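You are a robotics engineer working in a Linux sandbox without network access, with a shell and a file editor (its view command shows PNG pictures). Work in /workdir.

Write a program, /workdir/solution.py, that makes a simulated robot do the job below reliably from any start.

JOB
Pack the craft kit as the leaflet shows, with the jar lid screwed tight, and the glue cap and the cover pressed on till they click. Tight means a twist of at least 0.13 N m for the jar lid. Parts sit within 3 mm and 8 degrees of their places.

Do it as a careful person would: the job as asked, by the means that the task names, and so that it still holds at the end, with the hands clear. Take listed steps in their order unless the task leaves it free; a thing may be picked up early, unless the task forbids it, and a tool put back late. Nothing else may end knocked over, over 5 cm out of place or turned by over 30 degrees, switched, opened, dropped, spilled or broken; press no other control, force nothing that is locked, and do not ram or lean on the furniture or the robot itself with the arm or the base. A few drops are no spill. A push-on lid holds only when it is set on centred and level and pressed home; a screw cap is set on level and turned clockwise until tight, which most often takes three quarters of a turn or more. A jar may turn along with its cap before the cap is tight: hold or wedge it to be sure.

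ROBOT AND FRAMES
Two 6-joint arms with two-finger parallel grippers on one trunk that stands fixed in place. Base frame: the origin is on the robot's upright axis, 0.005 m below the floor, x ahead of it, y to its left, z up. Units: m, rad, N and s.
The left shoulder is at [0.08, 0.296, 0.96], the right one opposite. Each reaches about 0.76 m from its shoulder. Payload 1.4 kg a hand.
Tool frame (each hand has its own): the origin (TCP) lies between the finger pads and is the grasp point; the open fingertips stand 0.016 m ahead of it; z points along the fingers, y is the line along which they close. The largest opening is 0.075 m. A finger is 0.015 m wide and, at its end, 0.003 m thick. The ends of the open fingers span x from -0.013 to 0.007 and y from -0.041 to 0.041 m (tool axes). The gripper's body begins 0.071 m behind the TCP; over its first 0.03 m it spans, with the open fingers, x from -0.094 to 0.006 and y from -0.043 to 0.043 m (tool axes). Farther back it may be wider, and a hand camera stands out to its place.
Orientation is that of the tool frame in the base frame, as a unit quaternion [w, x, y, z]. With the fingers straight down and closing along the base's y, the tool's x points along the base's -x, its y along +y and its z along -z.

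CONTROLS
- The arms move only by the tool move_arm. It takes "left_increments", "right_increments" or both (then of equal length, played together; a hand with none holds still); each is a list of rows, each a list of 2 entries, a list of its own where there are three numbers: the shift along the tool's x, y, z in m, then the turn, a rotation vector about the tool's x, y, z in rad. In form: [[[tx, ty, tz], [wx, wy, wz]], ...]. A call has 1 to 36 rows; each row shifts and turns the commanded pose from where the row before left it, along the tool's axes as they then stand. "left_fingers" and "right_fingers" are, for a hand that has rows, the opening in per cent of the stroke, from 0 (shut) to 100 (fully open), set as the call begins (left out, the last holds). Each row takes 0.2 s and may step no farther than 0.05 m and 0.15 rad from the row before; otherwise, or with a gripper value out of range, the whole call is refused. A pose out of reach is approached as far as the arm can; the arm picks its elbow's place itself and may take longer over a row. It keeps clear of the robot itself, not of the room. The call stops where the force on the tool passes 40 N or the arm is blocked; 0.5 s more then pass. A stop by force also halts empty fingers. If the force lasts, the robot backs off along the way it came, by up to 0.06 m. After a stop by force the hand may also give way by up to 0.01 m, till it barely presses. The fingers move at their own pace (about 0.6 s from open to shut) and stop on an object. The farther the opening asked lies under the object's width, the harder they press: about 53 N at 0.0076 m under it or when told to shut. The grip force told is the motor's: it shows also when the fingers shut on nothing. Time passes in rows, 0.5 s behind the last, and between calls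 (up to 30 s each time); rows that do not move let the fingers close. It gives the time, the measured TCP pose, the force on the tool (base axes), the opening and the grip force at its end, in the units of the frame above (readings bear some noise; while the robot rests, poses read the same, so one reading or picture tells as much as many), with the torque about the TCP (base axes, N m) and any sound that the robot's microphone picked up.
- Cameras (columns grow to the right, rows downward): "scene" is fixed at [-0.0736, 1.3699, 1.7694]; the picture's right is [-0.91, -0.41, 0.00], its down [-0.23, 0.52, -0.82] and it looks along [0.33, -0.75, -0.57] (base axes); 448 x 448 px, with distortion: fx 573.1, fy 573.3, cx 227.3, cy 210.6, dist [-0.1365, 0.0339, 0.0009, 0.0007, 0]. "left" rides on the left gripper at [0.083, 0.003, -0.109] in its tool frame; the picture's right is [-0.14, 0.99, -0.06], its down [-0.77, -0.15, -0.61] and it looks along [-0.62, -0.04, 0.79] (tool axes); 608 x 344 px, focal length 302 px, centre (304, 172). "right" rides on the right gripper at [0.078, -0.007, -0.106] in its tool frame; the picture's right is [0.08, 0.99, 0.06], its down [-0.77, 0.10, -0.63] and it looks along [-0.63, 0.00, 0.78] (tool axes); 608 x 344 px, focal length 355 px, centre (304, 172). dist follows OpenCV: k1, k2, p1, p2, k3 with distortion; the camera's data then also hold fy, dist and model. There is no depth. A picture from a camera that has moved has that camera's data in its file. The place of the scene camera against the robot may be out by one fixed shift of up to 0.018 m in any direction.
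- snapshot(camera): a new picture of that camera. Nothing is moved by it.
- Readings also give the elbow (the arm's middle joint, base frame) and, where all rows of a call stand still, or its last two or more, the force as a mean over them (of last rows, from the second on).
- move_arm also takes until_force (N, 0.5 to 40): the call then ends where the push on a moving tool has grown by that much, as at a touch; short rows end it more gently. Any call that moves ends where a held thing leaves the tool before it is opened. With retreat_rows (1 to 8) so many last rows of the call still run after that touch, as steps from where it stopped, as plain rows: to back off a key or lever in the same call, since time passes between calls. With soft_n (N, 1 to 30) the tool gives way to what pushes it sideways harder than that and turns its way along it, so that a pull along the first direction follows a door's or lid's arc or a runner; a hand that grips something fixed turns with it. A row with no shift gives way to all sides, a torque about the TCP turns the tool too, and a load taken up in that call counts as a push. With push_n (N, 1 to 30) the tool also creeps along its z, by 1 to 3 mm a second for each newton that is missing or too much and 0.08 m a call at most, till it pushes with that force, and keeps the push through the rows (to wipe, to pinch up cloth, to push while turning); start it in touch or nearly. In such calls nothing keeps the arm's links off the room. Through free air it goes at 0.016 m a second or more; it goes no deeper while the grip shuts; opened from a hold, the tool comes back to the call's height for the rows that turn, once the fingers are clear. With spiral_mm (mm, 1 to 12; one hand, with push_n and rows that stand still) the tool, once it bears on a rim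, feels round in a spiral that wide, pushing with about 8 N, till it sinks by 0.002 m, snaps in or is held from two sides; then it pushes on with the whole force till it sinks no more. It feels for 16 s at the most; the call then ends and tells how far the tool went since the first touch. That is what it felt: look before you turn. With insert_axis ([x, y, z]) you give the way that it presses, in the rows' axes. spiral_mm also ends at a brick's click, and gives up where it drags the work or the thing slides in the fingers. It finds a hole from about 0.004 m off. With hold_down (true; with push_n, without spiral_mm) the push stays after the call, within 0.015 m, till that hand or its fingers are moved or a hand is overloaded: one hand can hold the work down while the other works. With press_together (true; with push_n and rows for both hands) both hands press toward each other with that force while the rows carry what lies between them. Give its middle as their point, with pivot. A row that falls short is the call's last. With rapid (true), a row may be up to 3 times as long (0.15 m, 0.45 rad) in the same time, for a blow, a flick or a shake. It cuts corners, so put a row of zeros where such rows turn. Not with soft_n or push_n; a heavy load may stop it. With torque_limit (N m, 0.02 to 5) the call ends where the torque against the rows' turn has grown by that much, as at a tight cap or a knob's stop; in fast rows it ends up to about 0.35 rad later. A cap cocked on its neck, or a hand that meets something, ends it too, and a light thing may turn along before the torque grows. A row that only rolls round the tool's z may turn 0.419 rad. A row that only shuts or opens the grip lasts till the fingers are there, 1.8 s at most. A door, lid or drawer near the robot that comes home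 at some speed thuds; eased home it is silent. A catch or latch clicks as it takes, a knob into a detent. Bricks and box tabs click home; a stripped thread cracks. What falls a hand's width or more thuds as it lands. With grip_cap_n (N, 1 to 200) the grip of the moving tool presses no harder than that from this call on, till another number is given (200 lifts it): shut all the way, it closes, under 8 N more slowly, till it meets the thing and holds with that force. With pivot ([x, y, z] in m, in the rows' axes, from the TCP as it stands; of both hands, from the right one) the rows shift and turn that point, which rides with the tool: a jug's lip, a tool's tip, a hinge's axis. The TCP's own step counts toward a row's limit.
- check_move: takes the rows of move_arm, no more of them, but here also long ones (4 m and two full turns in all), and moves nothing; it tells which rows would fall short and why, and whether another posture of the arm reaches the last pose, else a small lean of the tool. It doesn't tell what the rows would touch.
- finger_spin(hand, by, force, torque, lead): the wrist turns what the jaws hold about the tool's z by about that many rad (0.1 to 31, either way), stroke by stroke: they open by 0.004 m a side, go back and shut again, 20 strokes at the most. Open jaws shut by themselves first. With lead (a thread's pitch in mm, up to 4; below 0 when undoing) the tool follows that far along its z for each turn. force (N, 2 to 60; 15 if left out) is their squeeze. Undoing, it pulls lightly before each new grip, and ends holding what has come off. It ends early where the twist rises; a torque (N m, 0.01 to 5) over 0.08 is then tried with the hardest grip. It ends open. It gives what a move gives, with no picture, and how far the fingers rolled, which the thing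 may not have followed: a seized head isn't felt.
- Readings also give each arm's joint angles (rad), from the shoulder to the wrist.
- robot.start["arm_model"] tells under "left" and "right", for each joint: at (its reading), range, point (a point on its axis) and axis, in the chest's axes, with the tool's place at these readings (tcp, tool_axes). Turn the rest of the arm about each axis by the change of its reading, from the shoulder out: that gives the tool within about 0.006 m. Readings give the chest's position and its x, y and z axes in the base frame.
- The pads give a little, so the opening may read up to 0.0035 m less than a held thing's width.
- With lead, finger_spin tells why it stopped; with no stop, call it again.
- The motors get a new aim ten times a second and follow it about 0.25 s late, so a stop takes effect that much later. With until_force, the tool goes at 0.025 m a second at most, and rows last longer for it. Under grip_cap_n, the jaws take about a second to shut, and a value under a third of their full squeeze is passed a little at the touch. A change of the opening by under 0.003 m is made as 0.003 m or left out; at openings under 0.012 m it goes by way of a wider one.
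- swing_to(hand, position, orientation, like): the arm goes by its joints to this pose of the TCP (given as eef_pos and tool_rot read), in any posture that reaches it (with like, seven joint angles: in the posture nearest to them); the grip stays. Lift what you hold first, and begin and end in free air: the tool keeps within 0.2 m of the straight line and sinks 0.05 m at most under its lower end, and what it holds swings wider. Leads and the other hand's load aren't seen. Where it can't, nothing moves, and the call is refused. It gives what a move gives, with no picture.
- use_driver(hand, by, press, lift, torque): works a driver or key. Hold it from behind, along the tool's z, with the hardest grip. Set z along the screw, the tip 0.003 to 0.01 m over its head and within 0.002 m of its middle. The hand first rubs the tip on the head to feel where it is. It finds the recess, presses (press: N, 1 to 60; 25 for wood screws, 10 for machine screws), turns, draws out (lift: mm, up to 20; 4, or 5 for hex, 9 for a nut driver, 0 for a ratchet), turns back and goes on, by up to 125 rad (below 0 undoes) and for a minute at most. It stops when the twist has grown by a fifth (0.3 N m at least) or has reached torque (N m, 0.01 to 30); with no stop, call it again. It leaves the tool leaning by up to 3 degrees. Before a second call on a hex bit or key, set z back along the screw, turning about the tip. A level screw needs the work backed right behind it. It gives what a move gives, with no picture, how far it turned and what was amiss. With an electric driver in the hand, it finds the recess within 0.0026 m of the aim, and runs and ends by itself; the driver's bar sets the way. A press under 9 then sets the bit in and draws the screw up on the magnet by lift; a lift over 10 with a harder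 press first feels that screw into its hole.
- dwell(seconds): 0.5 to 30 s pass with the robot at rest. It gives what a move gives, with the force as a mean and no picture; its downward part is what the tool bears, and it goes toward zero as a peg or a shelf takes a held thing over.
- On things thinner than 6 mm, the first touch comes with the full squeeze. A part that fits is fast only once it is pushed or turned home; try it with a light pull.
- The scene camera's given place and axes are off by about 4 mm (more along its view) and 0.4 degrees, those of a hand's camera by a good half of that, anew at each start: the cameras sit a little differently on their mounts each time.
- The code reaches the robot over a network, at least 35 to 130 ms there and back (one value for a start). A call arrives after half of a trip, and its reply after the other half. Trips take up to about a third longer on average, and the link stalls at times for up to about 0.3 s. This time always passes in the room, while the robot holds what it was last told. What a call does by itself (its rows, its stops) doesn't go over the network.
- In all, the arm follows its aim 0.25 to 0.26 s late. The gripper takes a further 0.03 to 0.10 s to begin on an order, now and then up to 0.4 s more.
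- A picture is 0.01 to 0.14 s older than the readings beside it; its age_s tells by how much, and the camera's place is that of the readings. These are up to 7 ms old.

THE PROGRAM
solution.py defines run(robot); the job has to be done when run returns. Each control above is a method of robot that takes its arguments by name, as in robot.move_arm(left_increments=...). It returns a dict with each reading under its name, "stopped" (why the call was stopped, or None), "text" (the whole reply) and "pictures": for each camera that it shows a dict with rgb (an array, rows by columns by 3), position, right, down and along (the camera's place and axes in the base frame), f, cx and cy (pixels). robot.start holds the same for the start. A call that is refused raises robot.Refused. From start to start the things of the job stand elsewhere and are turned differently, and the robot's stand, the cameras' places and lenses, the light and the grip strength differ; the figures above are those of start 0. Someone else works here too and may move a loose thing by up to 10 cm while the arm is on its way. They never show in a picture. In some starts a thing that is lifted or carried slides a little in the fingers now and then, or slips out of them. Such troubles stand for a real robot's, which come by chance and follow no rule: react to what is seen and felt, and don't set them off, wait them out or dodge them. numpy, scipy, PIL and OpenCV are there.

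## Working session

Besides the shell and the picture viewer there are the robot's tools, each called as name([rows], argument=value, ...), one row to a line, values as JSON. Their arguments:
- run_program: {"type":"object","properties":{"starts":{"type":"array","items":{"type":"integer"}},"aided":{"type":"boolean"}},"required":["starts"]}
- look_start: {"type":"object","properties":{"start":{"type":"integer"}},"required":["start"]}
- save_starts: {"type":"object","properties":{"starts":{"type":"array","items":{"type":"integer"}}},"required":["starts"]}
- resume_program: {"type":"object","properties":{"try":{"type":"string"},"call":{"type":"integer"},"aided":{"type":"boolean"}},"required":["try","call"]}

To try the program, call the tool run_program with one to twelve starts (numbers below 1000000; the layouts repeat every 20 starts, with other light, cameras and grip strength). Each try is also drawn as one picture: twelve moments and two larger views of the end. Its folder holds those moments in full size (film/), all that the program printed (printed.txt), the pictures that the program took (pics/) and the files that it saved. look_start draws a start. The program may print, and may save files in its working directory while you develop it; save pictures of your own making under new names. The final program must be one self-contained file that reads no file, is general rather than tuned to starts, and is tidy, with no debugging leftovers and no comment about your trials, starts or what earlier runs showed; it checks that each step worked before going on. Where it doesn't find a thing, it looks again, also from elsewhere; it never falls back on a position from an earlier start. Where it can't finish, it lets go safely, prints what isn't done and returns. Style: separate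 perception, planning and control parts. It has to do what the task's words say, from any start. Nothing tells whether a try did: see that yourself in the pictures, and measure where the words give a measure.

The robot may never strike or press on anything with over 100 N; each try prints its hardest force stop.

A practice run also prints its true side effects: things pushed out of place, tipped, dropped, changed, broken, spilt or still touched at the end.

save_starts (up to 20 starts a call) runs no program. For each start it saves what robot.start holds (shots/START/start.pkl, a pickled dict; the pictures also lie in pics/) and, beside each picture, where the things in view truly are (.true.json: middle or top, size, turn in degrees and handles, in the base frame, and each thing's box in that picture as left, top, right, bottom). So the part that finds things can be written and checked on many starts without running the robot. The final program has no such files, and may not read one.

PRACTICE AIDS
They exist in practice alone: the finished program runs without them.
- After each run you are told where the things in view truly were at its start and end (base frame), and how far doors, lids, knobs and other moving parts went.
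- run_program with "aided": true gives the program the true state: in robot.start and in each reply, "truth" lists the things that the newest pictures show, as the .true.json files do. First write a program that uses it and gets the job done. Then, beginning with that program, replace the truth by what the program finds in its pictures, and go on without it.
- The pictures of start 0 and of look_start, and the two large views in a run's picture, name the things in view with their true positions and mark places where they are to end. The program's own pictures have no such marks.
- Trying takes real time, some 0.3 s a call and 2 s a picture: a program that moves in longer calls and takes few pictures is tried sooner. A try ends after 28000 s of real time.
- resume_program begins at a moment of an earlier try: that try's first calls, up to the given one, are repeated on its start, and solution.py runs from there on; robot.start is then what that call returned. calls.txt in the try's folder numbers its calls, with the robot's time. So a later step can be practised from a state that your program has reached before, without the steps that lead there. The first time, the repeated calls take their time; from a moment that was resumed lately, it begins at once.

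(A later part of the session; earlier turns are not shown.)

```bash
cd /workdir && cat src/s4_find.py
```

```text
ON_TABLE = [0.005, 0.005, 0.0012, 0.004, 0.004, 0.1]
IN_HAND = [0.003, 0.0006, 0.003, 0.015, 0.1, 0.02]
IN_SEAT = [0.002, 0.002, 0.003, 0.06, 0.06, 0.05]
WORK_AREA = np.array([[0.1, -0.7], [0.9, 0.7]])


def table_grid(area, step, z):
    x, y = np.meshgrid(*(np.arange(low, high, step) for low, high in area.T), indexing="ij")
    return np.stack([x, y, z + 0 * x], -1)


def posed(points, places, yaws):
    """The points of a part, for each of many places and turns."""
    return places[:, None] + points @ turns(2, -yaws)


def facing(view, places):
    away = view.camera[:3, 3] - places
    return np.arctan2(away[:, 1], away[:, 0])


def colour_score(view, patches, size, places, yaws, mask):
    """From 0 to 1 for each place: whether the patches that show have their colours."""
    score = np.ones(len(places))
    for colour, points in patches:
        pixels = view.pixels(posed(points * size, places, yaws))
        shows = view.within(pixels, mask)
        score *= ((view.likeness(colour, pixels) * shows).sum(1) + 0.06) / (shows.sum(1) + 0.1)
    return score


def candidates(view, part, size, table, area, count):
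    """The poses on the table at which colours and edges most suggest the part."""
    places = table_grid(area, 0.005 if part is COVER else 0.0025, table).reshape(-1, 3)
    pixels = view.pixels(places + UP * part.patches[0][1][0, 2] * size)
    busy = cv2.dilate((norm(view.edge_field) > 0.15).astype(np.uint8), np.ones((61, 61), np.uint8)) & view.free
    places = places[view.within(pixels, busy) & (norm(places - view.camera[:3, 3]) < 0.7)]
    yaws = facing(view, places)
    keep = colour_score(view, part.patches[:1], size, places, yaws, view.free) > 0.4
    places, yaws = places[keep], yaws[keep]
    if part.period:
        steps = np.arange(0, part.period, 0.07 if part is COVER else 0.175)
        places, yaws = np.repeat(places, len(steps), 0), np.tile(steps, len(places))
    score = np.ones(len(places))
    for patch in part.patches[::-1]:
        score = score * colour_score(view, [patch], size, places, yaws, view.free)
        places, yaws, score = places[score > 0.15], yaws[score > 0.15], score[score > 0.15]
    marks = part.shape.edges(np.array([0 if part.period else 250, 0, 350.0]))
    marks = marks[::len(marks) // 40 + 1]
    pixels, normals = view.edge_pixels(posed(marks[:, :3] * size, places, yaws), posed(marks[:, 3:6], 0 * places, yaws))
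    score = np.sqrt(score) * (sample(view.edge_field, pixels) * doubled(normals)).sum(2).mean(1)
    poses = []
    while len(poses) < count and score.max(initial=0) > 0.05:
        best = score.argmax()
        poses.append(upright(*places[best], yaws[best]))
        score[norm(places - places[best]) < 0.006] = 0
    return poses


class Sighting(Fit):
    """A fit of a part, scored by its edges and its colours."""

    def __init__(self, view, part, size, guess, leeway=ON_TABLE, hidden_by=(), search=0, axes=np.eye(3)):
        leeway = np.r_[leeway[:5], leeway[5] if part.period else 1e-3]
        super().__init__(view, part.shape, size, guess, leeway, hidden_by, search, axes=axes)
        place = self.pose[None, :3, 3]
        axes = self.pose[:3, :3] @ rot(UP * (0 if part.period else facing(view, place)[0] - yaw_of(self.pose)))
        patches = [(colour, points @ axes.T) for colour, points in part.patches]
        self.colours = colour_score(view, patches, size, place, np.zeros(1), self.mask)[0]
        self.score = self.quality * self.colours**0.3


def base_candidates(view, size, table):
    """Poses at which the base would cover the most teal and the least of anything else."""
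    cell = 0.005
    places = table_grid(WORK_AREA, cell, table + 0.012)
    pixels = view.pixels(places)
    evidence = ((2 * view.likeness("teal", pixels) - 1) * view.within(pixels, view.free)).astype(np.float32)
    offsets, found = table_grid(np.array([[-30, -30], [30.5, 30.5]]) * cell, cell, 0) / size, []
    for yaw in np.arange(0, np.pi, 0.087):
        x, y, _ = np.moveaxis(offsets @ rot(UP * yaw), -1, 0)
        distance = outline_distance(x, y, *BASE.shape.outline)
        score = cv2.filter2D(evidence, -1, (distance < 0) * 1.0)
        score -= cv2.filter2D(np.maximum(evidence, 0), -1, (distance > 3) * 1.0)
        found.append((score.max() / (distance < 0).sum(), *places.reshape(-1, 3)[score.argmax(), :2], yaw))
    share, x, y, yaw = max(found)
    return share, [upright(x, y, table, yaw + flip) for flip in (0, np.pi)]


class Scene:
    """Where everything is believed to be."""

    SEEN = 0.42

    def __init__(self):
        self.calibration = Calibration()
        self.loose = {}
        self.seated = []
        self.held, self.in_hand = None, None
        self.base_found = False

    @property
    def size(self):
        return self.calibration.size

    def seat(self, part, base=None):
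        return (self.calibration.base if base is None else base) @ frame(part.seat * self.size)

    def poses(self):
        return {BASE: self.calibration.base, **{part: self.seat(part) for part in self.seated}, **self.loose}

    def hull(self, part, pose):
        return apply(pose, part.shape.hull * self.size)

    def in_front(self, view, part, pose):
        """Hulls of the opaque things that may hide this one."""
        reach = norm((pose - view.camera)[:2, 3]) + (0.15 if part in (BASE, COVER) else -0.015)
        poses = {other: at for other, at in self.poses().items() if norm((at - view.camera)[:2, 3]) < reach}
        if self.held:
            poses[self.held] = view.tool @ self.in_hand
        hulls = [self.hull(other, at) for other, at in poses.items() if other not in (part, BASE, COVER)]
        return [hull for hull in hulls if apply(inverse(view.camera), hull)[:, 2].min() > 0.01]

    def flat(self, pose):
        return upright(*pose[:2, 3], self.calibration.table, yaw_of(pose))

    def find_base(self, views):
        """Finds the base with no idea of where it is, and calibrates the arms on it."""
        calibration, wide = self.calibration, [0.02] * 3 + [0.06] * 3
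        leads = [(*base_candidates(calibration.place(view), self.size, calibration.table), view) for view in views]
        fits = [Fit(view, BASE.shape, self.size, pose, wide, search=16, spread=5)
                for _, poses, view in sorted(leads, key=lambda lead: -lead[0])[:5] for pose in poses]
        fits = [Fit(fit.view, BASE.shape, self.size, fit.pose, wide, search=6) for fit in fits]
        best = max(fits, key=lambda fit: fit.quality * min(fit.share / 0.6, 1))
        if best.quality < 0.58 or best.share < 0.4:
            return
        calibration.loosen_base(0.1, best.pose)
        self.base_found = calibration.see_base(best.view, best)
        for *_, view in sorted(leads, key=lambda lead: -lead[0]):
            if view is not best.view:
                fit = Fit(calibration.place(view), BASE.shape, self.size, calibration.base, wide, search=56, spread=5)
                fit = Fit(view, BASE.shape, self.size, fit.pose, wide, search=6)
                if fit.share > 0.3 and fit.quality > 0.85 * best.quality:
                    calibration.see_base(view, fit)

    def find_parts(self, views, parts, area=WORK_AREA):
        """Looks for these parts; each gets the free place that the views agree on most."""
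        table, claims = self.calibration.table, []
        for part in parts:
            self.loose.pop(part, None)
        for part in parts:
            leads = [Sighting(view, part, self.size, pose, search=10 * (part is COVER)) for view in views
                     for pose in candidates(view, part, self.size, table, area, 3)]
            leads = sorted((s for s in leads if s.score > self.SEEN and s.share > 0.4), key=lambda s: -s.score * s.share)
            for _ in range(6):
                if not leads:
                    break
                pose = self.flat(leads[0].pose)
                leads = [s for s in leads if norm((s.pose - pose)[:2, 3]) > 0.008]
                checks = [Sighting(view, part, self.size, pose, search=6) for view in views]
                claims.append((sum(max(s.score - 0.35, -0.15) * s.share**2 for s in checks), part, pose))
        for evidence, part, pose in sorted(claims, key=lambda claim: -claim[0]):
            if evidence > 0.05 and part not in self.loose and not self._taken(pose):
                self.loose[part] = pose
        return claims

    def _taken(self, pose):
        return any(outline_distance(*apply(inverse(at), pose[:3, 3])[:2] / self.size, *other.shape.outline) < 5
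                   for other, at in self.poses().items())

    def sight(self, view, part, guess, leeway=ON_TABLE, search=8):
        return Sighting(view, part, self.size, guess, leeway, self.in_front(view, part, guess), search)

    def observe_base(self, view):
        """Follows the base and returns its pose as it appears in this view, or None if it doesn't."""
        calibration, leeway = self.calibration, [0.01, 0.01, 0.003, 0.01, 0.01, 0.04]
        hidden_by = self.in_front(calibration.place(view), BASE, calibration.base)
        fit = Fit(view, BASE.shape, self.size, calibration.base, leeway, hidden_by, search=16)
        if fit.count < 120:
            return None
        if fit.quality < 0.55:
            fits = [Fit(view, BASE.shape, self.size, pose, leeway, hidden_by, search=24, spread=5)
                    for pose in base_candidates(view, self.size, calibration.table)[1]]
            fit = max(fits, key=lambda fit: fit.quality * (fit.count > 250))
            self.base_found = fit.quality > 0.6 and fit.count > 250
            if not self.base_found:
                return None
        self.base_found, seen = True, inverse(view.camera) @ fit.pose
        if not calibration.see_base(view, fit, gate=25):
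            calibration.loosen_base(0.02, fit.pose)
            calibration.see_base(view, fit)
        return calibration.place(view).camera @ frame(seen[:3, 3] * self.size / fit.size, seen[:3, :3])

    def observe_held(self, view):
        """Follows the part in the fingers; returns whether it was seen there."""
        guess, closing = view.tool @ self.in_hand, view.tool[:3, 1]
        ahead = unit(np.cross(closing, UP))
        sighting = Sighting(view, self.held, self.size, guess, IN_HAND, (), 14,
                            np.c_[ahead, closing, np.cross(ahead, closing)])
        if sighting.quality > self.SEEN:
            self.in_hand = inverse(view.tool) @ sighting.pose
        return sighting.quality > self.SEEN

    def observe_loose(self, view):
        """Follows the loose parts, looks round for those that are gone, and returns the ones seen."""
        seen, gone = [], {}
        for part, pose in self.loose.items():
            if norm((pose - view.camera)[:3, 3]) < 0.45:
                sighting = self.sight(view, part, pose, search=16)
                if sighting.share > 0.3 and sighting.score > self.SEEN:
                    self.loose[part] = self.flat(sighting.pose)
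                    seen.append(part)
                elif sighting.share > 0.6:
                    gone[part] = pose
        for part, pose in gone.items():
            self.find_parts([view], [part], pose[:2, 3] + [[-0.14], [0.14]])
            seen += [part] if part in self.loose else []
            self.loose.setdefault(part, pose)
        return seen
```

```bash
cd /workdir && cat src/s5_plan.py
```

```text
# ======================================================================================
# Planning
# ======================================================================================

DOWN = np.diag([-1.0, 1.0, -1.0])
PAD = np.array([-0.003, 0, 0.009])
TIP_CORNERS = np.array([[0.0053, 0, TIP], [-0.0066, 0, TIP]])
LEANS = np.array([-0.45, -0.3, -0.15, 0, 0.12, 0.24, 0.36, 0.48, 0.6, 0.7, 0.78, 0.86])
SHELF = (upright(0.05, 0, 0), (0.26, 0.86, 0), 0.875)

# Balls (x, y, z, radius; mm, tool frame) that enclose a finger, measured from its pad, and the rest of the hand.
FINGER_BALLS = np.array([(2, 1, 13, 3), (-4, 1, 13, 3), (1, 2, 3, 5), (-12, 2, 3, 5), (0, 4, -10, 6), (-22, 4, -10, 6),
                         (-2, 7, -25, 9), (-17, 7, -25, 9), (-32, 7, -25, 9), (-5, 11, -45, 14), (-26, 11, -45, 14),
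                         (-48, 11, -45, 14)]) * MM
HAND_BALLS = np.array([(x, y, -74, 17) for x in (-6, -32, -58, -82) for y in (-44, -15, 15, 44)] +
                      [(-44, 0, -110, 42), (-44, 0, -166, 45), (15, 0, -112, 14), (45, 0, -110, 14)]) * MM
CAMERA_RADIUS = 0.022


def tool_axes(heading, lean=0.0, roll=0.0):
    """Fingers down, the camera behind them as seen along the heading, the fingertips leant forward."""
    return turns(2, heading) @ turns(1, -lean) @ DOWN @ turns(2, roll)


def posture(hand, inward, reach, height, lean, roll):
    """Joints from the arm's turn toward the middle, the wrist's reach and the tool's height, lean and roll."""
    axes = tool_axes(inward * INWARD[hand], lean, roll * INWARD[hand])
    place = ROOT[hand] + turns(2, inward * INWARD[hand]) @ [reach, 0, 0] + axes @ [TCP_OFFSET, 0, HAND + WRIST]
    return np.clip(backward(hand, frame((*place[:2], height), axes)), *JOINT_LIMITS)


def parked(hand):
    return posture(hand, 0.15, 0.17, 1.04, 0.25, 0)


def hull_planes(points):
    """Rows (nx, ny, d) such that the largest n.p + d is about the distance outside the points' convex hull."""
    return ConvexHull(np.asarray(points)[:, :2]).equations


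def beyond(planes, points):
    return (points[..., :2] @ planes[:, :2].T + planes[:, 2]).max(-1)


def carried(poses, points):
    """The points in each of an array of poses."""
    return points @ np.swapaxes(poses[..., :3, :3], -1, -2) + poses[..., None, :3, 3]


def moved(poses, shifts):
    return frames(poses[..., :3, 3] + shifts, poses[..., :3, :3])


class Move(NamedTuple):
    """Takes a part from start to goal. grasp is the tool's pose in the part; with no hold a fingertip drags it."""

    cost: float
    part: Part
    hand: str
    hold: Hold | None
    grasp: np.ndarray
    start: np.ndarray
    goal: np.ndarray
    final: bool = False


class Space:
    """Tells how much room an arm has, and finds ways through it."""

    def __init__(self, scene):
        self.scene = scene
        self.footprints = np.zeros((0, 3))
        self.table_planes = self.open_planes = None

    def learn(self):
        """The table surely reaches as far as things have been seen on it, and no wall stands between them."""
        rims = [apply(pose, part.shape.rim * self.scene.size) for part, pose in self.scene.poses().items()]
        self.footprints = np.vstack([self.footprints, *rims])
        self.table_planes = hull_planes(self.footprints)
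        self.open_planes = hull_planes(np.vstack([self.footprints, spots((-0.2, 0.17), (-0.42, 0.42), 0)]))

    def obstacles(self, poses):
        """Upright prisms (pose, outline, height) for the things at these poses."""
        size, prisms = self.scene.size, [SHELF]
        for part, pose in poses.items():
            pieces = [((0, 0), part.shape.outline, {BASE: 17, COVER: 81}.get(part, part.shape.height))]
            if part is BASE:
                pieces += [(SPOOL.seat[:2], disc(4), 41), (ROLL.seat[:2], disc(11.3), 29)]
            if part is COVER:
                pieces += [((0, 0), (70, 16, 0), 101.5)]
            prisms += [(pose @ frame(np.r_[at, 0] * size), np.multiply(outline, size), height * size)
                       for at, outline, height in pieces]
        return prisms

    def balls(self, hand, joints, opening, load=np.zeros((0, 3))):
        """Centres and radii of balls round the fingers, the hand, what it holds, and the arm."""
        calibration = self.scene.calibration
        finger = FINGER_BALLS + [0, opening / 2, 0, 0]
        camera = np.r_[calibration.mounts.get(hand, frame((0.08, 0, -0.107)))[:3, 3], CAMERA_RADIUS]
        own = np.vstack([finger, finger * [1, -1, 1, 1], HAND_BALLS, camera, np.c_[load, np.zeros(len(load))]])
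        _, elbow, pitch, wrist = np.moveaxis(forward(hand, joints)[1], -2, 0)
        ahead = np.cross(unit(wrist - pitch), turns(2, joints[..., 0])[..., 1])
        arm = np.stack([wrist + 0.068 * ahead] + [pitch + t * (elbow - pitch) for t in (0, 0.25, 0.5, 0.75, 1)], -2)
        centres = np.concatenate([carried(calibration.tool_at(hand, joints), own[:, :3]), arm], -2)
        return centres, np.r_[own[:, 3], 0.04, [0.048] * 5]

    @staticmethod
    def clearance(centres, radii, prisms):
        gaps = np.full(centres.shape[:-1], 1.0)
        for pose, outline, height in prisms:
            near = centres[..., 2] - radii < pose[2, 3] + height + 0.03
            x, y, z = apply(inverse(pose), centres[near]).T
            side, top = outline_distance(x, y, *outline), z - height
            gaps[near] = np.minimum(gaps[near], np.where((side > 0) & (top > 0), np.hypot(side, top),
                                                         np.maximum(side, top)))
        return (gaps - radii).min(-1)

    def arm_clearance(self, hand, centres, radii):
        """Room to the other arm, which waits parked."""
        other = HANDS[hand == "left"]
        there, sizes = self.balls(other, parked(other), 0.03)
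        there, sizes, big = there[sizes > 0.02], sizes[sizes > 0.02] + 0.035, radii > 0.02
        return (norm(centres[..., big, None, :] - there) - radii[big, None] - sizes).min((-1, -2))

    def trespass(self, centres, radii):
        """A cost for reaching past the things, where a wall or the leaflet (which leans back) may stand."""
        if self.open_planes is None:
            return np.zeros(centres.shape[:-2])
        past = beyond(self.open_planes, centres) + radii - 0.015
        low = past - 0.5 * (centres[..., 2] - self.scene.calibration.table)
        return 15 * np.maximum(past.max(-1), 0) + 80 * np.maximum(low.max(-1), 0)

    def raised(self, hand, joints, height):
        tool = self.scene.calibration.tool_at(hand, joints)
        if tool[2, 3] >= height:
            return joints
        low = np.maximum(JOINT_LIMITS[0], [-9, -9, min(joints[2], 0.4), -9, -9, -9])
        wanted = self.scene.calibration.joints_for(hand, shifted(tool, UP * (height - tool[2, 3])))
        bend = max(low[2] - wanted[2], 0)
        return np.clip(wanted + bend * np.array([0, -0.5, 1, -0.5, 0, 0]), low, JOINT_LIMITS[1])

    def route(self, hand, start, end, opening, load=np.zeros((0, 3))):
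        """Postures from start to end along the lowest way that keeps clear, and how short of room that is."""
        prisms, table, ways = self.obstacles(self.scene.poses()), self.scene.calibration.table, []
        for height, fold in itertools.product(np.arange(0.08, 0.31, 0.03), (0, 0.25, 0.5)):
            a, b = (self.raised(hand, joints, table + height) for joints in (start, end))
            middle = self.raised(hand, (a + b) / 2 + fold * np.array([0, -1, 1, 0, 0, 0]), table + height)
            path = np.vstack([np.linspace(p, q, 10) for p, q in itertools.pairwise([start, a, middle, b, end])])
            centres, radii = self.balls(hand, path, opening, load)
            room = np.min([self.clearance(centres, radii, prisms), self.arm_clearance(hand, centres, radii),
                           (centres[..., 2] - radii).min(-1) - table], 0)
            gone = np.r_[0, np.cumsum(norm(np.diff(centres[:, 0], axis=0)))]
            need = np.minimum(np.minimum(room[0] + 0.15 * gone, room[-1] + 0.15 * (gone[-1] - gone)) - 0.003, 0.025)
            short = max((need - room).max(), 0)
            ways.append((300 * short + gone[-1] + height + self.trespass(centres, radii).max(), short, path))
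        _, short, path = min(ways, key=lambda way: way[0])
        return path, short


class Planner:
    """Chooses which hand takes a part, how, and by way of which resting place."""

    def __init__(self, scene, space):
        self.scene, self.space = scene, space
        self.failures = []

    def opening(self, hold):
        return min((hold.width + hold.room) * self.scene.size, FULL_OPENING)

    def standoff(self, part, hold, tools):
        """The shift from a grasp to where the fingers are over the part and the camera sees it."""
        way = unit(0.4 * UP - tools[..., :3, 2])
        top = 30 if part is BASE else part.shape.height
        return way / way[..., 2:] * ((top - hold.height) * self.scene.size + 0.015)

    def grasps(self, part, hold):
        headings = np.arange(0, 2 * np.pi, np.pi / 8) if hold.across is None else [hold.across - np.pi / 2]
        headings, leans = (a.ravel() for a in np.meshgrid(headings, LEANS))
        axes = tool_axes(headings, leans)
        places = np.r_[hold.at, 0] * self.scene.size - axes @ PAD
        places[:, 2] = hold.height * self.scene.size - (axes[:, 2] @ TIP_CORNERS.T).min(1)
        return frames(places, axes), leans

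    def effort(self, hand, tools, shifts, opening, part, pose, others):
        """What it costs to stand at each tool pose on the part, and at its shifts; infinite where that can't be."""
        space = self.space
        joints = self.scene.calibration.joints_for(hand, np.stack([tools] + [moved(tools, s) for s in shifts], -3))
        slack = np.minimum(joints - JOINT_LIMITS[0] - [0, 0, 0.15, 0, 0, 0], JOINT_LIMITS[1] - joints).min(-2)
        able, cost = (slack > 0.03).all(-1), np.full(tools.shape[:-2], np.inf)
        if able.any():
            joints, slack = joints[able], slack[able]
            centres, radii = space.balls(hand, joints, opening)
            body, sizes = centres[..., 2 * len(FINGER_BALLS):, :], radii[2 * len(FINGER_BALLS):]
            room = np.min([space.clearance(centres, radii, space.obstacles(others)),
                           space.clearance(body, sizes, space.obstacles({part: pose})),
                           space.arm_clearance(hand, centres, radii),
                           (body[..., 2] - sizes).min(-1) - self.scene.calibration.table], (0, 2))
            strain = np.maximum(0.2 - slack, 0).sum(1) + np.square(joints[:, 0, 4:]) @ [0.8, 0.05]
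            tight = np.where(room > 0, 60 * np.maximum(0.008 - room, 0), np.inf)
            cost[able] = strain + tight + space.trespass(centres, radii).max(1)
        for failed_hand, tool in self.failures:
            alike = (norm((tools - tool)[..., :3, 3]) < 0.03) & (norm((tools - tool)[..., :3, 0]) < 0.45)
            cost += 0.6 * alike * (failed_hand == hand)
        return cost

    def options(self, hand, part, hold, pose, others, final=False):
        """For each grasp: its least cost over the part's like-looking turns, and the pose so turned."""
        grasps, leans = self.grasps(part, hold)
        variants = pose @ frames(0, turns(2, np.arange(0, 6.28, part.period or np.pi / 12)))
        tools = variants[None] @ grasps[:, None]
        shifts = [self.standoff(part, hold, tools), UP * (0.09 if part is COVER and final else 0.035)]
        if part is COVER and final:
            shifts[1] = UP * 0.075
        cost = self.effort(hand, tools, shifts, self.opening(hold) - 0.008 * final, part, pose, others)
        most = {LID: 0, CAP: 0.25}.get(part, 0.5) if final else np.inf
        lean_cost = np.where(np.abs(leans) > most, np.inf, (1.5 if final else 0.3) * leans**2 - np.minimum(leans, 0))
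        return cost.min(1) + lean_cost + hold.handicap * (1 if final else 0.25), variants[cost.argmin(1)]

    def _others(self, part, final=False):
        under = (BASE, {CAP: BOTTLE, LID: JAR}.get(part)) if final else ()
        return {other: pose for other, pose in self.scene.poses().items() if other is not part and other not in under}

    def table_of(self, part, pose, final=False, others=None):
        others = self._others(part, final) if others is None else others
        return {(hand, hold): self.options(hand, part, hold, pose, others, final)
                for hand in HANDS for hold in part.holds if norm((pose[:3, 3] - ROOT[hand])[:2]) < 0.8}

    def link(self, part, picks, puts, final=False):
        """The cheapest move that two tables of options have in common, if any."""
        best = None
        for hand, hold in (key for key in picks if key in puts):
            cost = picks[hand, hold][0] + puts[hand, hold][0]
            k = cost.argmin()
            if cost[k] < (best.cost if best else np.inf):
                best = Move(cost[k], part, hand, hold, self.grasps(part, hold)[0][k], picks[hand, hold][1][k],
                            puts[hand, hold][1][k], final)
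        return best

    def resting_places(self, part, base, keep_clear):
        """Free poses on the table, the handiest first, each with a cost."""
        scene, start = self.scene, self.scene.loose[part]
        places = table_grid(WORK_AREA, 0.025, scene.calibration.table).reshape(-1, 3)
        places = places[(beyond(self.space.table_planes, places) < 0) & (places[:, 0] > 0.27)]
        steps = yaw_of(start) + np.arange(0, part.period - 0.01 if part.period else 0.1, np.pi / 6)
        places, yaws = np.repeat(places, len(steps), 0), np.tile(steps, len(places))
        rims = posed(np.vstack([part.shape.rim, part.shape.rim / 2]) * scene.size, places, yaws)
        room = self.space.clearance(rims, 0.0, self.space.obstacles(self._others(part)))
        if keep_clear is not None:
            room = np.minimum(room, beyond(keep_clear, rims).min(1) - 0.005)
        reach = {hand: norm((places - ROOT[hand])[:, :2]) for hand in HANDS}
        cost = 1.2 * norm(places - start[:3, 3]) + 12 * np.maximum(0.045 - room, 0)
        cost += 0.1 * np.abs(wrap(yaws - yaw_of(start), part.period or 1))
        for end, weight in ((start, 1.5), (scene.seat(part, base), 5)):
            cost += weight * np.min([np.maximum(np.maximum(reach[hand], norm((end[:3, 3] - ROOT[hand])[:2])), 0.43) +
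                                     np.maximum(0.3 - reach[hand], 0) + 0.3 * np.maximum(reach[hand] - 0.43, 0) - 0.43
                                     for hand in HANDS], 0)
        cost[(room < 0.018) | (beyond(self.space.table_planes, rims).max(1) > 0.005)] = np.inf
        while cost.min(initial=np.inf) < np.inf:
            k = cost.argmin()
            yield cost[k], upright(*places[k], yaws[k])
            cost[(norm(places - places[k]) < 0.04) & (yaws == yaws[k])] = np.inf

    def relay(self, part, picks, puts, base=None, keep_clear=None):
        """The cheapest move to a resting place from which the part can go on to its seat."""
        moves = []
        for tried, (cost, pose) in enumerate(itertools.islice(self.resting_places(part, base, keep_clear), 80)):
            rest = self.table_of(part, pose)
            first, second = self.link(part, picks, rest), self.link(part, rest, puts)
            if first and (second or keep_clear is not None or norm((pose - first.start)[:3, 3]) > 0.06):
                moves.append(first._replace(cost=0.8 + first.cost + (second.cost if second else 5) + 0.5 * cost))
            if tried > 10 and min((move.cost for move in moves), default=9) < 2 + tried / 20:
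                break
        return min(moves, key=lambda move: move.cost, default=None)

    def drag(self, part, others=None):
        """The cheapest way to draw a part nearer with the closed fingertips on top of it."""
        scene, moves = self.scene, []
        start, others = scene.poses()[part], self._others(part) if others is None else others
        tops = {COVER: spots((-85, 0, 85), (-45, 0, 45), 81)[[1, 3, 5, 7]], BASE: spots([35], [0], 17)}
        for hand, top in itertools.product(HANDS, tops.get(part, [UP * part.shape.height])):
            touch = apply(start, top * scene.size)
            away = unit((touch - ROOT[hand]) * [1, 1, 0])
            swing, lean, roll = (a.ravel() for a in np.meshgrid([-0.3, -0.15, 0, 0.15, 0.3], np.arange(0, 1.15, 0.08),
                                                                [-1.9, -1.5, -0.8, 0, 0.8, 1.5, 1.9]))
            axes = tool_axes(np.arctan2(away[1], away[0]) + swing, lean, roll)
            corner = TIP_CORNERS[(axes[:, 2] @ TIP_CORNERS.T).argmin(1)]
            tools = frames(touch - np.einsum("nij,nj->ni", axes, corner), axes)
            for angle, length in itertools.product((0, -0.4, 0.4, -0.8, 0.8), (0.08, 0.05, 0.03)):
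                pull = -length * rot(UP * angle) @ away
                rims = apply(start, part.shape.rim * scene.size) + np.linspace(0.3, 1, 5)[:, None, None] * pull
                if (self.space.clearance(rims, 0.0, self.space.obstacles(others)).min() < 0.012 or
                        beyond(self.space.table_planes, rims).max() > 0.02):
                    continue
                cost = self.effort(hand, tools, [UP * 0.025, pull], 0, part, start, others)
                cost += lean + 0.1 * np.abs(roll) + abs(angle) - 10 * length
                if cost.min() < np.inf:
                    moves.append(Move(5 + cost.min(), part, hand, None, inverse(start) @ tools[cost.argmin()], start,
                                      shifted(start, pull)))
        return min(moves, key=lambda move: move.cost, default=None)

    def toward_seat(self, part):
        """The next move that gets the part to its seat, or nearer to that."""
        picks = self.table_of(part, self.scene.loose[part])
        puts = self.table_of(part, self.scene.seat(part), True)
        moves = [self.link(part, picks, puts, True)]
        if not moves[0] or moves[0].cost > 1.2:
            moves.append(self.link(part, picks, picks) and self.relay(part, picks, puts))
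        if all(not move or move.cost > 5 for move in moves):
            moves.append(self.drag(part) if self._far(self.scene.loose[part]) and part not in (BOTTLE, JAR) else None)
        return min(filter(None, moves), key=lambda move: move.cost, default=None) or self.make_room(part)

    @staticmethod
    def _far(pose):
        return min(norm((pose[:3, 3] - ROOT[hand])[:2]) for hand in HANDS) > 0.5

    def out_of_the_way(self, part, keep_clear, base=None):
        puts = self.table_of(part, self.scene.seat(part, base), True, {})
        return self.relay(part, self.table_of(part, self.scene.loose[part]), puts, base, keep_clear)

    def make_room(self, part):
        """Moves a neighbour away that keeps the hands from the part."""
        pose = self.scene.poses()[part]
        for other in sorted(self.scene.loose, key=lambda other: norm((self.scene.loose[other] - pose)[:3, 3])):
            rest = {p: at for p, at in self._others(part).items() if p is not other}
            picks = self.table_of(part, pose, others=rest)
            wish = other is not part and (self.link(part, picks, picks) or self.drag(part, rest))
            if wish:
                palm = apply(wish.start @ wish.grasp, np.vstack([HAND_BALLS[:, :3], (0.08, 0, -0.107)]))
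                move = self.out_of_the_way(other, hull_planes(np.vstack([palm, pose[:3, 3] + ring(0.04, 0)])))
                if move:
                    return move
        return None

    def workable(self, base):
        """Whether a hand could seat every part that is still to go in, with the base at this pose."""
        return all(any(np.isfinite(cost).any() for cost, _ in
                       self.table_of(part, self.scene.seat(part, base), True, {}).values())
                   for part in PARTS[::-1] if part not in self.scene.seated)

    def swept(self, goal):
        return hull_planes(np.vstack([self.scene.hull(BASE, pose) for pose in (self.scene.calibration.base, goal)]))

    def in_the_way(self, planes):
        return [part for part, pose in self.scene.loose.items()
                if beyond(planes, self.scene.hull(part, pose)).min() < 0.011]

    def base_goal(self):
        """The pose for the base that brings its seats within easy reach for the least shifting of things."""
        scene, start, ranked = self.scene, self.scene.calibration.base, []
        parts = [part for part in PARTS if part not in scene.seated]
        roots = np.array([ROOT[hand][:2] for hand in HANDS])[:, None]
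        fetch = norm(np.array([scene.loose.get(part, start)[:2, 3] for part in parts]) - roots)
        for dx, dy, turn in itertools.product(np.arange(-0.3, 0.05, 0.02), np.arange(-0.24, 0.25, 0.02),
                                              (0, -0.22, 0.22, -0.45, 0.45)):
            goal = nudged(start, np.r_[dx, dy, 0, UP * turn])
            rim = apply(goal, BASE.shape.rim * scene.size)
            reach = norm(apply(goal, np.array([part.seat for part in parts]) * scene.size)[:, :2] - roots)
            if rim[:, 0].min() < 0.25 or (LID in parts and reach[:, parts.index(LID)].min() > 0.44):
                continue
            leans = np.maximum(np.stack([np.maximum(reach, fetch), reach]) - 0.45, 0).min(1) / 0.22
            cost = np.minimum(np.where(leans[0] < 0.48, 2 * leans[0]**2, 9), 1 + 2 * leans[1]**2).sum()
            cost += 100 * max(beyond(self.space.table_planes, rim).max() - 0.015, 0)
            cost += sum(3 if part is COVER else 1 for part in self.in_the_way(self.swept(goal)))
            ranked.append((cost + 4 * np.hypot(dx, dy) + abs(turn), goal))
        ranked.sort(key=lambda entry: entry[0])
        return next((goal for _, goal in ranked[:80] if self.workable(shifted(goal, (0.01, 0, 0)))), None)

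    def toward_base_goal(self, goal):
        """The next move that gets the base to its goal: things in its way go first."""
        planes, start = self.swept(goal), self.scene.calibration.base
        blockers = self.in_the_way(planes)
        for part in sorted(blockers, key=lambda part: -part.shape.outline[1]):
            move = self.out_of_the_way(part, planes, goal)
            if move:
                return move
        if blockers:
            return None
        if self.scene.seated:
            return self.drag(BASE)
        picks = self.table_of(BASE, start)
        for share in (1, 0.5):
            move = self.link(BASE, picks, self.table_of(BASE, nudged(start, share * twist_between(start, goal))))
            if move:
                return move
        return self.drag(BASE) or self.make_room(BASE)
```

```bash
cd /workdir && cat src/s6_control.py dev/hooks.py dev/build.py dev/show.py
```

```text
# ======================================================================================
# Control
# ======================================================================================

STILL = [[0, 0, 0], [0, 0, 0]]
SURVEY = [(0.25, 0.27, 0.99, 0, -1.5), (0.25, 0.27, 0.99, 0, 0), (0.25, 0.27, 0.99, 0, 1.5), (0.8, 0.33, 0.98, 0, 1.2),
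          (0.8, 0.3, 0.99, 0, -0.7), (0.6, 0.42, 0.96, 0.1, 0.3), (0.25, 0.42, 0.96, 0.1, 0.6)]
ENTRY = {SPOOL: 24, ROLL: 12, CAP: 26, LID: 9, COVER: 12.5}  # how far above its seat a part begins to engage


class Setback(Exception):
    """A step didn't work out."""


class Arms:
    """Motions of the two arms, in calibrated poses."""

    def __init__(self, robot, calibration):
        self.robot, self.calibration, self.readings = robot, calibration, robot.start

    def joints(self, hand):
        return backward(hand, tool_reading(self.readings, hand))

    def tool(self, hand):
        return self.calibration.tool_at(hand, self.joints(hand))

    def opening(self, hand):
        return self.readings[hand + "_opening"]

    def look(self, hand):
        return self.calibration.place(View(self.robot.snapshot(camera=hand)["pictures"][hand], self.readings, hand))

    def play(self, hand, rows, opening=None, **options):
        if opening is not None:
            options[hand + "_fingers"] = float(np.clip(100 * opening / FULL_OPENING, 0, 100))
        for k in range(0, len(rows), 36):
            self.readings = self.robot.move_arm(**{hand + "_increments": rows[k:k + 36]}, **options)
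            if self.readings["stopped"]:
                raise Setback(self.readings["stopped"])

    def follow(self, hand, path, pace=0.04, rest=1, **options):
        """Runs through the postures, about pace metres a row, easing in and out."""
        path = np.vstack([np.linspace(a, b, 4) for a, b in itertools.pairwise(path)])
        twists = np.array([twist_between(a, b) for a, b in itertools.pairwise(forward(hand, path)[0])])
        gone = np.r_[0, np.cumsum(np.maximum(norm(twists[:, :3]) / pace, norm(twists[:, 3:]) / 0.135) + 1e-9)]
        speeds = np.r_[0.3, 0.7, np.ones(int(gone[-1]) - 1), 0.7, 0.3] if gone[-1] > 1 else np.ones(1)
        stops = np.r_[0, np.cumsum(speeds)] * gone[-1] / speeds.sum()
        poses = forward(hand, np.stack([np.interp(stops, gone, column) for column in path.T], -1))[0]
        steps = [inverse(a) @ b for a, b in itertools.pairwise(poses)]
        self.play(hand, [[s[:3, 3].tolist(), rotvec(s).tolist()] for s in steps] + [STILL] * rest, **options)

    def straight(self, hand, *targets, pace=0.015, **options):
        poses = [nudged(a, t * twist_between(a, b)) for a, b in itertools.pairwise([self.tool(hand), *targets])
                 for t in np.linspace(0, 1, 6)]
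        path = self.calibration.joints_for(hand, np.array(poses))
        path = np.clip(path[1:] + self.joints(hand) - path[0], *JOINT_LIMITS)
        self.follow(hand, [self.joints(hand), *path], pace, **options)

    def reach(self, hand, target, tolerance=0.0007, **options):
        """Goes straight to a pose in free air and makes up for what the soft joints leave."""
        for _ in range(4):
            self.straight(hand, target, **options)
            miss = twist_between(self.tool(hand), target)
            if norm(miss[:3]) < tolerance and norm(miss[3:]) < 12 * tolerance:
                return


class Packer:
    """Carries the leaflet's steps out."""

    def __init__(self, robot):
        self.robot, self.scene = robot, Scene()
        self.calibration, self.space = self.scene.calibration, Space(self.scene)
        self.planner, self.arms = Planner(self.scene, self.space), Arms(robot, self.calibration)
        self.working = None

    # ---- getting about and looking

    def travel(self, hand, joints, opening=None, pace=0.045):
        if self.working not in (None, hand):
            self.park()
        scene, self.working = self.scene, hand
        load = scene.hull(scene.held, scene.in_hand) if scene.held else np.zeros((0, 3))
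        path, short = self.space.route(hand, self.arms.joints(hand), joints,
                                       self.arms.opening(hand) if opening is None else opening, load)
        if short > 0.02:
            raise Setback("no clear way")
        self.arms.follow(hand, path, pace, rest=2, opening=opening)

    def park(self):
        if self.working:
            self.travel(self.working, parked(self.working), 0.02)
        self.working = None

    def observe(self, hand):
        view = self.arms.look(hand)
        self.scene.observe_base(view)
        return self.scene.observe_loose(view)

    def survey(self):
        arms, scene = self.arms, self.scene
        views = [arms.look(hand) for hand in HANDS]
        for view in views:
            self.calibration.see_fingers(view)
            arms.follow(view.hand, [view.joints, parked(view.hand)])
        for hand in HANDS:
            for station in SURVEY:
                arms.follow(hand, [arms.joints(hand), posture(hand, *station)], rest=2, opening=0.003)
                views.append(arms.look(hand))
            arms.follow(hand, [arms.joints(hand), parked(hand)])
        scene.find_base(views)
        scene.find_parts([self.calibration.place(view) for view in views], PARTS)
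        self.space.learn()

    # ---- single moves

    def locate(self, move):
        """Looks at the part that the hand is near, and returns its pose if that is still about as planned."""
        seen = self.observe(move.hand)
        if not (self.scene.base_found if move.part is BASE else move.part in seen):
            raise Setback(f"the {move.part.name} isn't where it was")
        pose = turned_like(move.part, self.scene.poses()[move.part], move.start)
        change = twist_between(move.start, pose)
        if norm(change[:3]) > 0.012 or norm(change[3:]) > 0.15:
            raise Setback(f"the {move.part.name} has moved")
        return pose

    def take(self, move):
        part, hand, arms, scene = move.part, move.hand, self.arms, self.scene
        tool = move.start @ move.grasp
        standoff = self.planner.standoff(part, move.hold, tool)
        self.travel(hand, self.calibration.joints_for(hand, shifted(tool, standoff)), self.planner.opening(move.hold))
        pose = self.locate(move)
        arms.reach(hand, shifted(pose @ move.grasp, standoff - 0.008 * unit(standoff)), 0.0015)
        pose = self.locate(move)
        arms.reach(hand, pose @ move.grasp, 0.001, pace=0.008)
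        arms.play(hand, [STILL] * 3, 0, grip_cap_n=part.squeeze)
        if abs(arms.opening(hand) + 0.001 - move.hold.width * scene.size) > 0.0045:
            raise Setback(f"the fingers missed the {part.name}")
        if part is not BASE:
            del scene.loose[part]
            scene.held, scene.in_hand = part, inverse(arms.tool(hand)) @ pose
            scene.in_hand[1, 3] = inverse(move.grasp)[1, 3]
            arms.straight(hand, shifted(arms.tool(hand), UP * 0.03), pace=0.01)
            scene.observe_held(arms.look(hand))

    def carry(self, move, height):
        """Brings the held part over its goal."""
        tool = shifted(move.goal, UP * height) @ inverse(self.scene.in_hand)
        self.travel(move.hand, np.clip(self.calibration.joints_for(move.hand, tool), *JOINT_LIMITS), pace=0.03)

    def let_go(self, move):
        arms, hand = self.arms, move.hand
        arms.play(hand, [STILL] * 2, self.planner.opening(move.hold) - 0.006 * move.final)
        self.scene.held = None
        tool = arms.tool(hand)
        arms.straight(hand, shifted(tool, self.planner.standoff(move.part, move.hold, tool)), pace=0.01, rest=2)

    def set_down(self, move):
        arms, scene = self.arms, self.scene
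        self.carry(move, 0.03)
        view = arms.look(move.hand)
        scene.observe_base(view)
        scene.observe_held(view)
        arms.reach(move.hand, shifted(move.goal, UP * 0.006) @ inverse(scene.in_hand), 0.0015, pace=0.008)
        arms.straight(move.hand, shifted(move.goal, UP * -0.001) @ inverse(scene.in_hand), pace=0.004)
        scene.loose[move.part] = move.goal
        self.let_go(move)
        self.observe(move.hand)

    def slide_base(self, move):
        lift = UP * 0.002
        self.arms.straight(move.hand, shifted(self.arms.tool(move.hand), lift), shifted(move.goal @ move.grasp, lift),
                           pace=0.008)
        self.calibration.loosen_base(0.01, self.arms.tool(move.hand) @ inverse(move.grasp))
        self.let_go(move)
        self.observe(move.hand)

    def drag(self, move):
        arms, hand = self.arms, move.hand
        self.travel(hand, self.calibration.joints_for(hand, shifted(move.start @ move.grasp, UP * 0.025)), 0.0)
        self.observe(hand)
        tool = turned_like(move.part, self.scene.poses()[move.part], move.start) @ move.grasp
        arms.reach(hand, shifted(tool, UP * 0.005), 0.0015, pace=0.006)
        pull = (move.goal - move.start)[:3, 3]
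        arms.straight(hand, shifted(tool, UP * -0.004), shifted(tool, pull - UP * 0.004), pace=0.005)
        arms.straight(hand, shifted(arms.tool(hand), UP * 0.04), pace=0.01)
        if move.part is BASE:
            self.calibration.loosen_base(0.03, move.goal)
        else:
            self.scene.loose[move.part] = move.goal

    def gauge(self, move):
        """Looks at the held part and its seat; returns the tool, the part and the seat as they appear."""
        scene, view = self.scene, self.arms.look(move.hand)
        base = scene.observe_base(view)
        if base is None or not scene.observe_held(view):
            raise Setback(f"lost sight of the {move.part.name} or its seat")
        pose = view.tool @ scene.in_hand
        return view.tool, pose, turned_like(move.part, scene.seat(move.part, base), pose)

    def line_up(self, move, height):
        """Corrects by sight till the part hangs level at this height over its seat; returns the seat."""
        for _ in range(5):
            tool, pose, seat = self.gauge(move)
            target = seat @ frame(UP * height)
            misses = self.scene.hull(move.part, target) - self.scene.hull(move.part, pose)
            misses = misses[:len(misses) // 2]
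            if norm(misses[:, :2]).max() < 0.0008 and abs(misses[:, 2]).max() < 0.002:
                break
            self.arms.reach(move.hand, target @ inverse(pose) @ tool, 0.0004, pace=0.006)
        return seat

    def insert(self, move):
        part, arms, scene = move.part, self.arms, self.scene
        entry = ENTRY.get(part, 7) * scene.size
        self.carry(move, 0.075 if part is COVER else entry + 0.02)
        for _ in range(4):
            seat = self.line_up(move, entry + 0.003)
            tool = arms.tool(move.hand)
            depth = (tool @ scene.in_hand - seat)[2, 3]
            arms.straight(move.hand, shifted(tool, -depth * seat[:3, 2]), pace=0.004, rest=2)
            self.calibration.loosen_base(0.001)
            tool, pose, seat = self.gauge(move)
            if (pose - seat)[2, 3] < entry - 0.003 or part in (LID, COVER):
                return
            arms.straight(move.hand, shifted(tool, UP * (entry + 0.004)), pace=0.006)
        raise Setback(f"the {part.name} doesn't go in")

    def execute(self, move):
        if not move.hold:
            return self.drag(move)
        self.take(move)
        if move.part is BASE:
            return self.slide_base(move)
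        if not move.final:
            return self.set_down(move)
        self.insert(move)
        self.fasten(move)
        self.let_go(move)
        self.scene.seated.append(move.part)
        view = self.arms.look(move.hand)
        base = self.scene.observe_base(view)
        self.scene.sight(view, move.part, self.scene.seat(move.part, base), IN_SEAT)

    def fasten(self, move):
        hand, arms = move.hand, self.arms
        if move.part in (CAP, COVER):
            for force in (8, 16, 24, 30):
                arms.play(hand, [STILL] * 10, push_n=force, insert_axis=(-arms.tool(hand)[2, :3]).tolist())
            arms.straight(hand, shifted(arms.tool(hand), UP * 0.015), pace=0.004)
        if move.part is LID:
            arms.play(hand, [STILL] * 8, push_n=6)
            for _ in range(3):
                arms.readings = self.robot.finger_spin(hand=hand, by=4, force=25, torque=0.18, lead=3)
                arms.look(hand)

    def pack(self):
        self.survey()
        goal = self.planner.base_goal()
        for _ in range(12):
            if norm(twist_between(self.calibration.base, goal) * [1, 1, 0, 0, 0, 0.1]) < 0.012:
                break
            self.attempt(self.planner.toward_base_goal(goal))
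        for part in PARTS:
            for _ in range(6):
                if part not in self.scene.seated:
                    self.attempt(self.planner.toward_seat(part))
        self.park()

    def attempt(self, move):
        try:
            self.execute(move)
        except Setback as setback:
            print(setback)
            if "has moved" not in str(setback):
                raise


def turned_like(part, pose, model):
    """Of the poses in which the part looks the same, the one nearest to the model."""
    turn = yaw_of(inverse(pose) @ model)
    return pose @ upright(0, 0, 0, turn - wrap(turn, part.period) if part.period else turn)


def run(robot):
    Packer(robot).pack()
# dev only: logs to log.txt, keeps views (views.pkl) and planner states (state_CALL.pkl)
import pickle,time,traceback
np.set_printoptions(suppress=True,precision=1,linewidth=220)
_H=dict(n=0,pic=0,f=None,depth=0)
def LOG(*a):
    if _H['f'] is None: _H['f']=open('log.txt','w',buffering=1)
    print(*a,file=_H['f'])
def TW(a,b): return twist_between(a,b)*([1000]*3+[57.3]*3)
class _R:
    def __init__(s,r): s.r=r; s.start=r.start; s.Refused=r.Refused
    def __getattr__(s,name):
        def f(**kw):
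            _H['n']+=1; r=getattr(s.r,name)(**kw)
            if name=='snapshot':
                _H['pic']+=1; _H['last']=r; LOG(f"  #{_H['n']} pic {_H['pic']}"); return r
            h=kw.get('hand') or ('left' if 'left_increments' in kw else 'right')
            ex=' | '.join(l for l in r['text'].split('\n') if not l.startswith(('time','left_','right_','chest','left joints allow','right joints allow','head')))
            o={k:v for k,v in kw.items() if not k.endswith(('increments','axis','fingers'))}
            LOG(f"  {'!' if ex else ''}#{_H['n']} {name[:4]} {h[0]} n{len(kw.get(h+'_increments',[]))} t{r.get('time')}",np.array(r[h+'_eef_pos'])*1000,'F',np.array(r[h+'_wrist_force']),'Mz',r[h+'_moment'][2],'o',r[h+'_opening'],o or '',ex)
            return r
        return f
def _wrap(cls,name,after=None,before=None):
    g=getattr(cls,name)
    def f(s,*a,**k):
        if before: before(s,*a,**k)
        r=g(s,*a,**k)
        if after: after(s,r,*a,**k)
        return r
    setattr(cls,name,f)
def _look(s,v,h):
    v.id=_H['pic']; pic=dict(_H['last']['pictures'][h]); pic['rgb']=cv2.imencode('.png',pic['rgb'])[1]
    pickle.dump(dict(pic=pic,st={k:x for k,x in s.readings.items() if k not in('pictures','truth','text')},cam=h,truth=_H['last'].get('truth'),state=_state(_H['P'])),open(f'v{v.id:03d}.pkl','wb'))
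_wrap(Arms,'look',_look)
_SH={id(p.shape):p.name for p in PARTS+[BASE]}
def _fit(s,r,*a,**k):
    if _H['depth'] or not s.count or id(s.shape) not in _SH: return
    LOG(f"    fit {s.view.id} {_SH[id(s.shape)]} q{s.quality:.2f} c{getattr(s,'colours',1):.2f} sh{s.share:.2f} n{s.count}",TW(s.guess,s.pose))
    pickle.dump((s.view.id,_SH[id(s.shape)],inverse(s.view.camera)@s.pose,s.size),open('fits.pkl','ab'))
_wrap(Sighting,'__init__',_fit); _wrap(Fit,'__init__',lambda s,r,*a,**k:type(s) is Fit and _fit(s,r))
def _in(s,*a,**k): _H['depth']+=1
def _out(s,r,*a,**k):
    _H['depth']-=1
    if len(a)>1: LOG(' FIND',{p.name:(s.loose[p][:2,3]*1000).round().tolist() if p in s.loose else None for p in a[1]})
_wrap(Scene,'find_parts',_out,_in); _wrap(Scene,'find_base',_out,_in)
def _state(P):
    sc=P.scene; C=sc.calibration
    return dict(state=C.state.copy(),cov=C.covariance.copy(),mounts=C.mounts,loose={p.name:x for p,x in sc.loose.items()},seated=[p.name for p in sc.seated],held=sc.held and sc.held.name,in_hand=sc.in_hand,foot=P.space.footprints,working=P.working)
def _ex(s,m):
    pickle.dump(_state(s),open(f"state_{_H['n']}.pkl",'wb'))
    LOG(f"MOVE @{_H['n']} {m.part.name} {'seat' if m.final else 'relay' if m.hold else 'drag'} {m.hand} lean{np.arccos(min(1,-m.grasp[2,2]))*57:.0f} w{m.hold and m.hold.width} cost{m.cost:.1f}",m.start[:2,3]*1000,m.goal[:2,3]*1000,f'cpu{time.process_time():.0f}')
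_wrap(Packer,'execute',before=_ex)
_wrap(Packer,'gauge',lambda s,r,m:LOG(' gauge',TW(r[2],r[1])))
_si=Setback.__init__
def _sb(s,*a): LOG('SETBACK',*a); _si(s,*a)
Setback.__init__=_sb
def restore(P,st):
    N={p.name:p for p in PARTS}; C=P.calibration; sc=P.scene
    C.state,C.covariance,C.mounts=st['state'].copy(),st['cov'].copy(),st['mounts']; sc.loose={N[n]:x for n,x in st['loose'].items()}; sc.seated=[N[n] for n in st['seated']]; sc.base_found=True
    sc.held=N.get(st['held']); sc.in_hand=st['in_hand']; P.space.footprints=st['foot']; P.space.learn(); P.working=st['working']
def MAIN(P): P.pack()
def run(robot):
    _H.update(n=0,pic=0,f=None,depth=0); P=_H['P']=Packer(_R(robot))
    try: MAIN(P)
    except Exception: LOG('CRASH',traceback.format_exc()); print(traceback.format_exc()[-400:])
    LOG('END',[p.name for p in PARTS if p not in P.scene.seated],f'cpu{time.process_time():.0f}')
import glob,sys
s=''.join(open(f).read() for f in sorted(glob.glob('/workdir/src/s*.py')))
if len(sys.argv)<2 or sys.argv[1]!='final':
    for f in ['hooks']+sys.argv[1:]: s+=f"\nexec(compile(open('/workdir/dev/{f}.py').read(),'{f}','exec'))\n"
open('/workdir/solution.py','w').write(s)
# show.py run pic... : pictures with the fits drawn in
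from models import *
import sys
d=glob.glob(f'/workdir/runs/{sys.argv[1]}*')[0]; F=[]; f=open(d+'/fits.pkl','rb'); N={p.name:p for p in PARTS+[BASE]}
try:
    while 1: F.append(pickle.load(f))
except EOFError: pass
ims=[]; ids=sys.argv[2:]; k=1.5 if len(ids) in(1,2,4) else 1
for i in map(int,ids):
    s=pickle.load(open(f'{d}/v{abs(i):03d}.pkl','rb')); s['pic']['rgb']=cv2.imdecode(s['pic']['rgb'],1); v=View(s['pic'],s['st'],s['cam'])
    im=cv2.resize(s['pic']['rgb'][:,:,::-1],None,fx=k,fy=k,interpolation=cv2.INTER_CUBIC)
    for j,n,p,size in F:
        if j==i: draw(v,N[n].shape,size,v.camera@p,im,k,(0,0,255) if n=='base' else (255,0,0))
    im=im[::-1,::-1].copy(); cv2.putText(im,str(i),(4,16),0,.6,(0,0,255),2); ims.append(im)
c=len(ids) if len(ids)<3 else 2 if k>1 else 3
while len(ims)%c: ims.append(ims[0]*0)
cv2.imwrite('/workdir/v/a.png',np.vstack([np.hstack(ims[i:i+c]) for i in range(0,len(ims),c)]))
```

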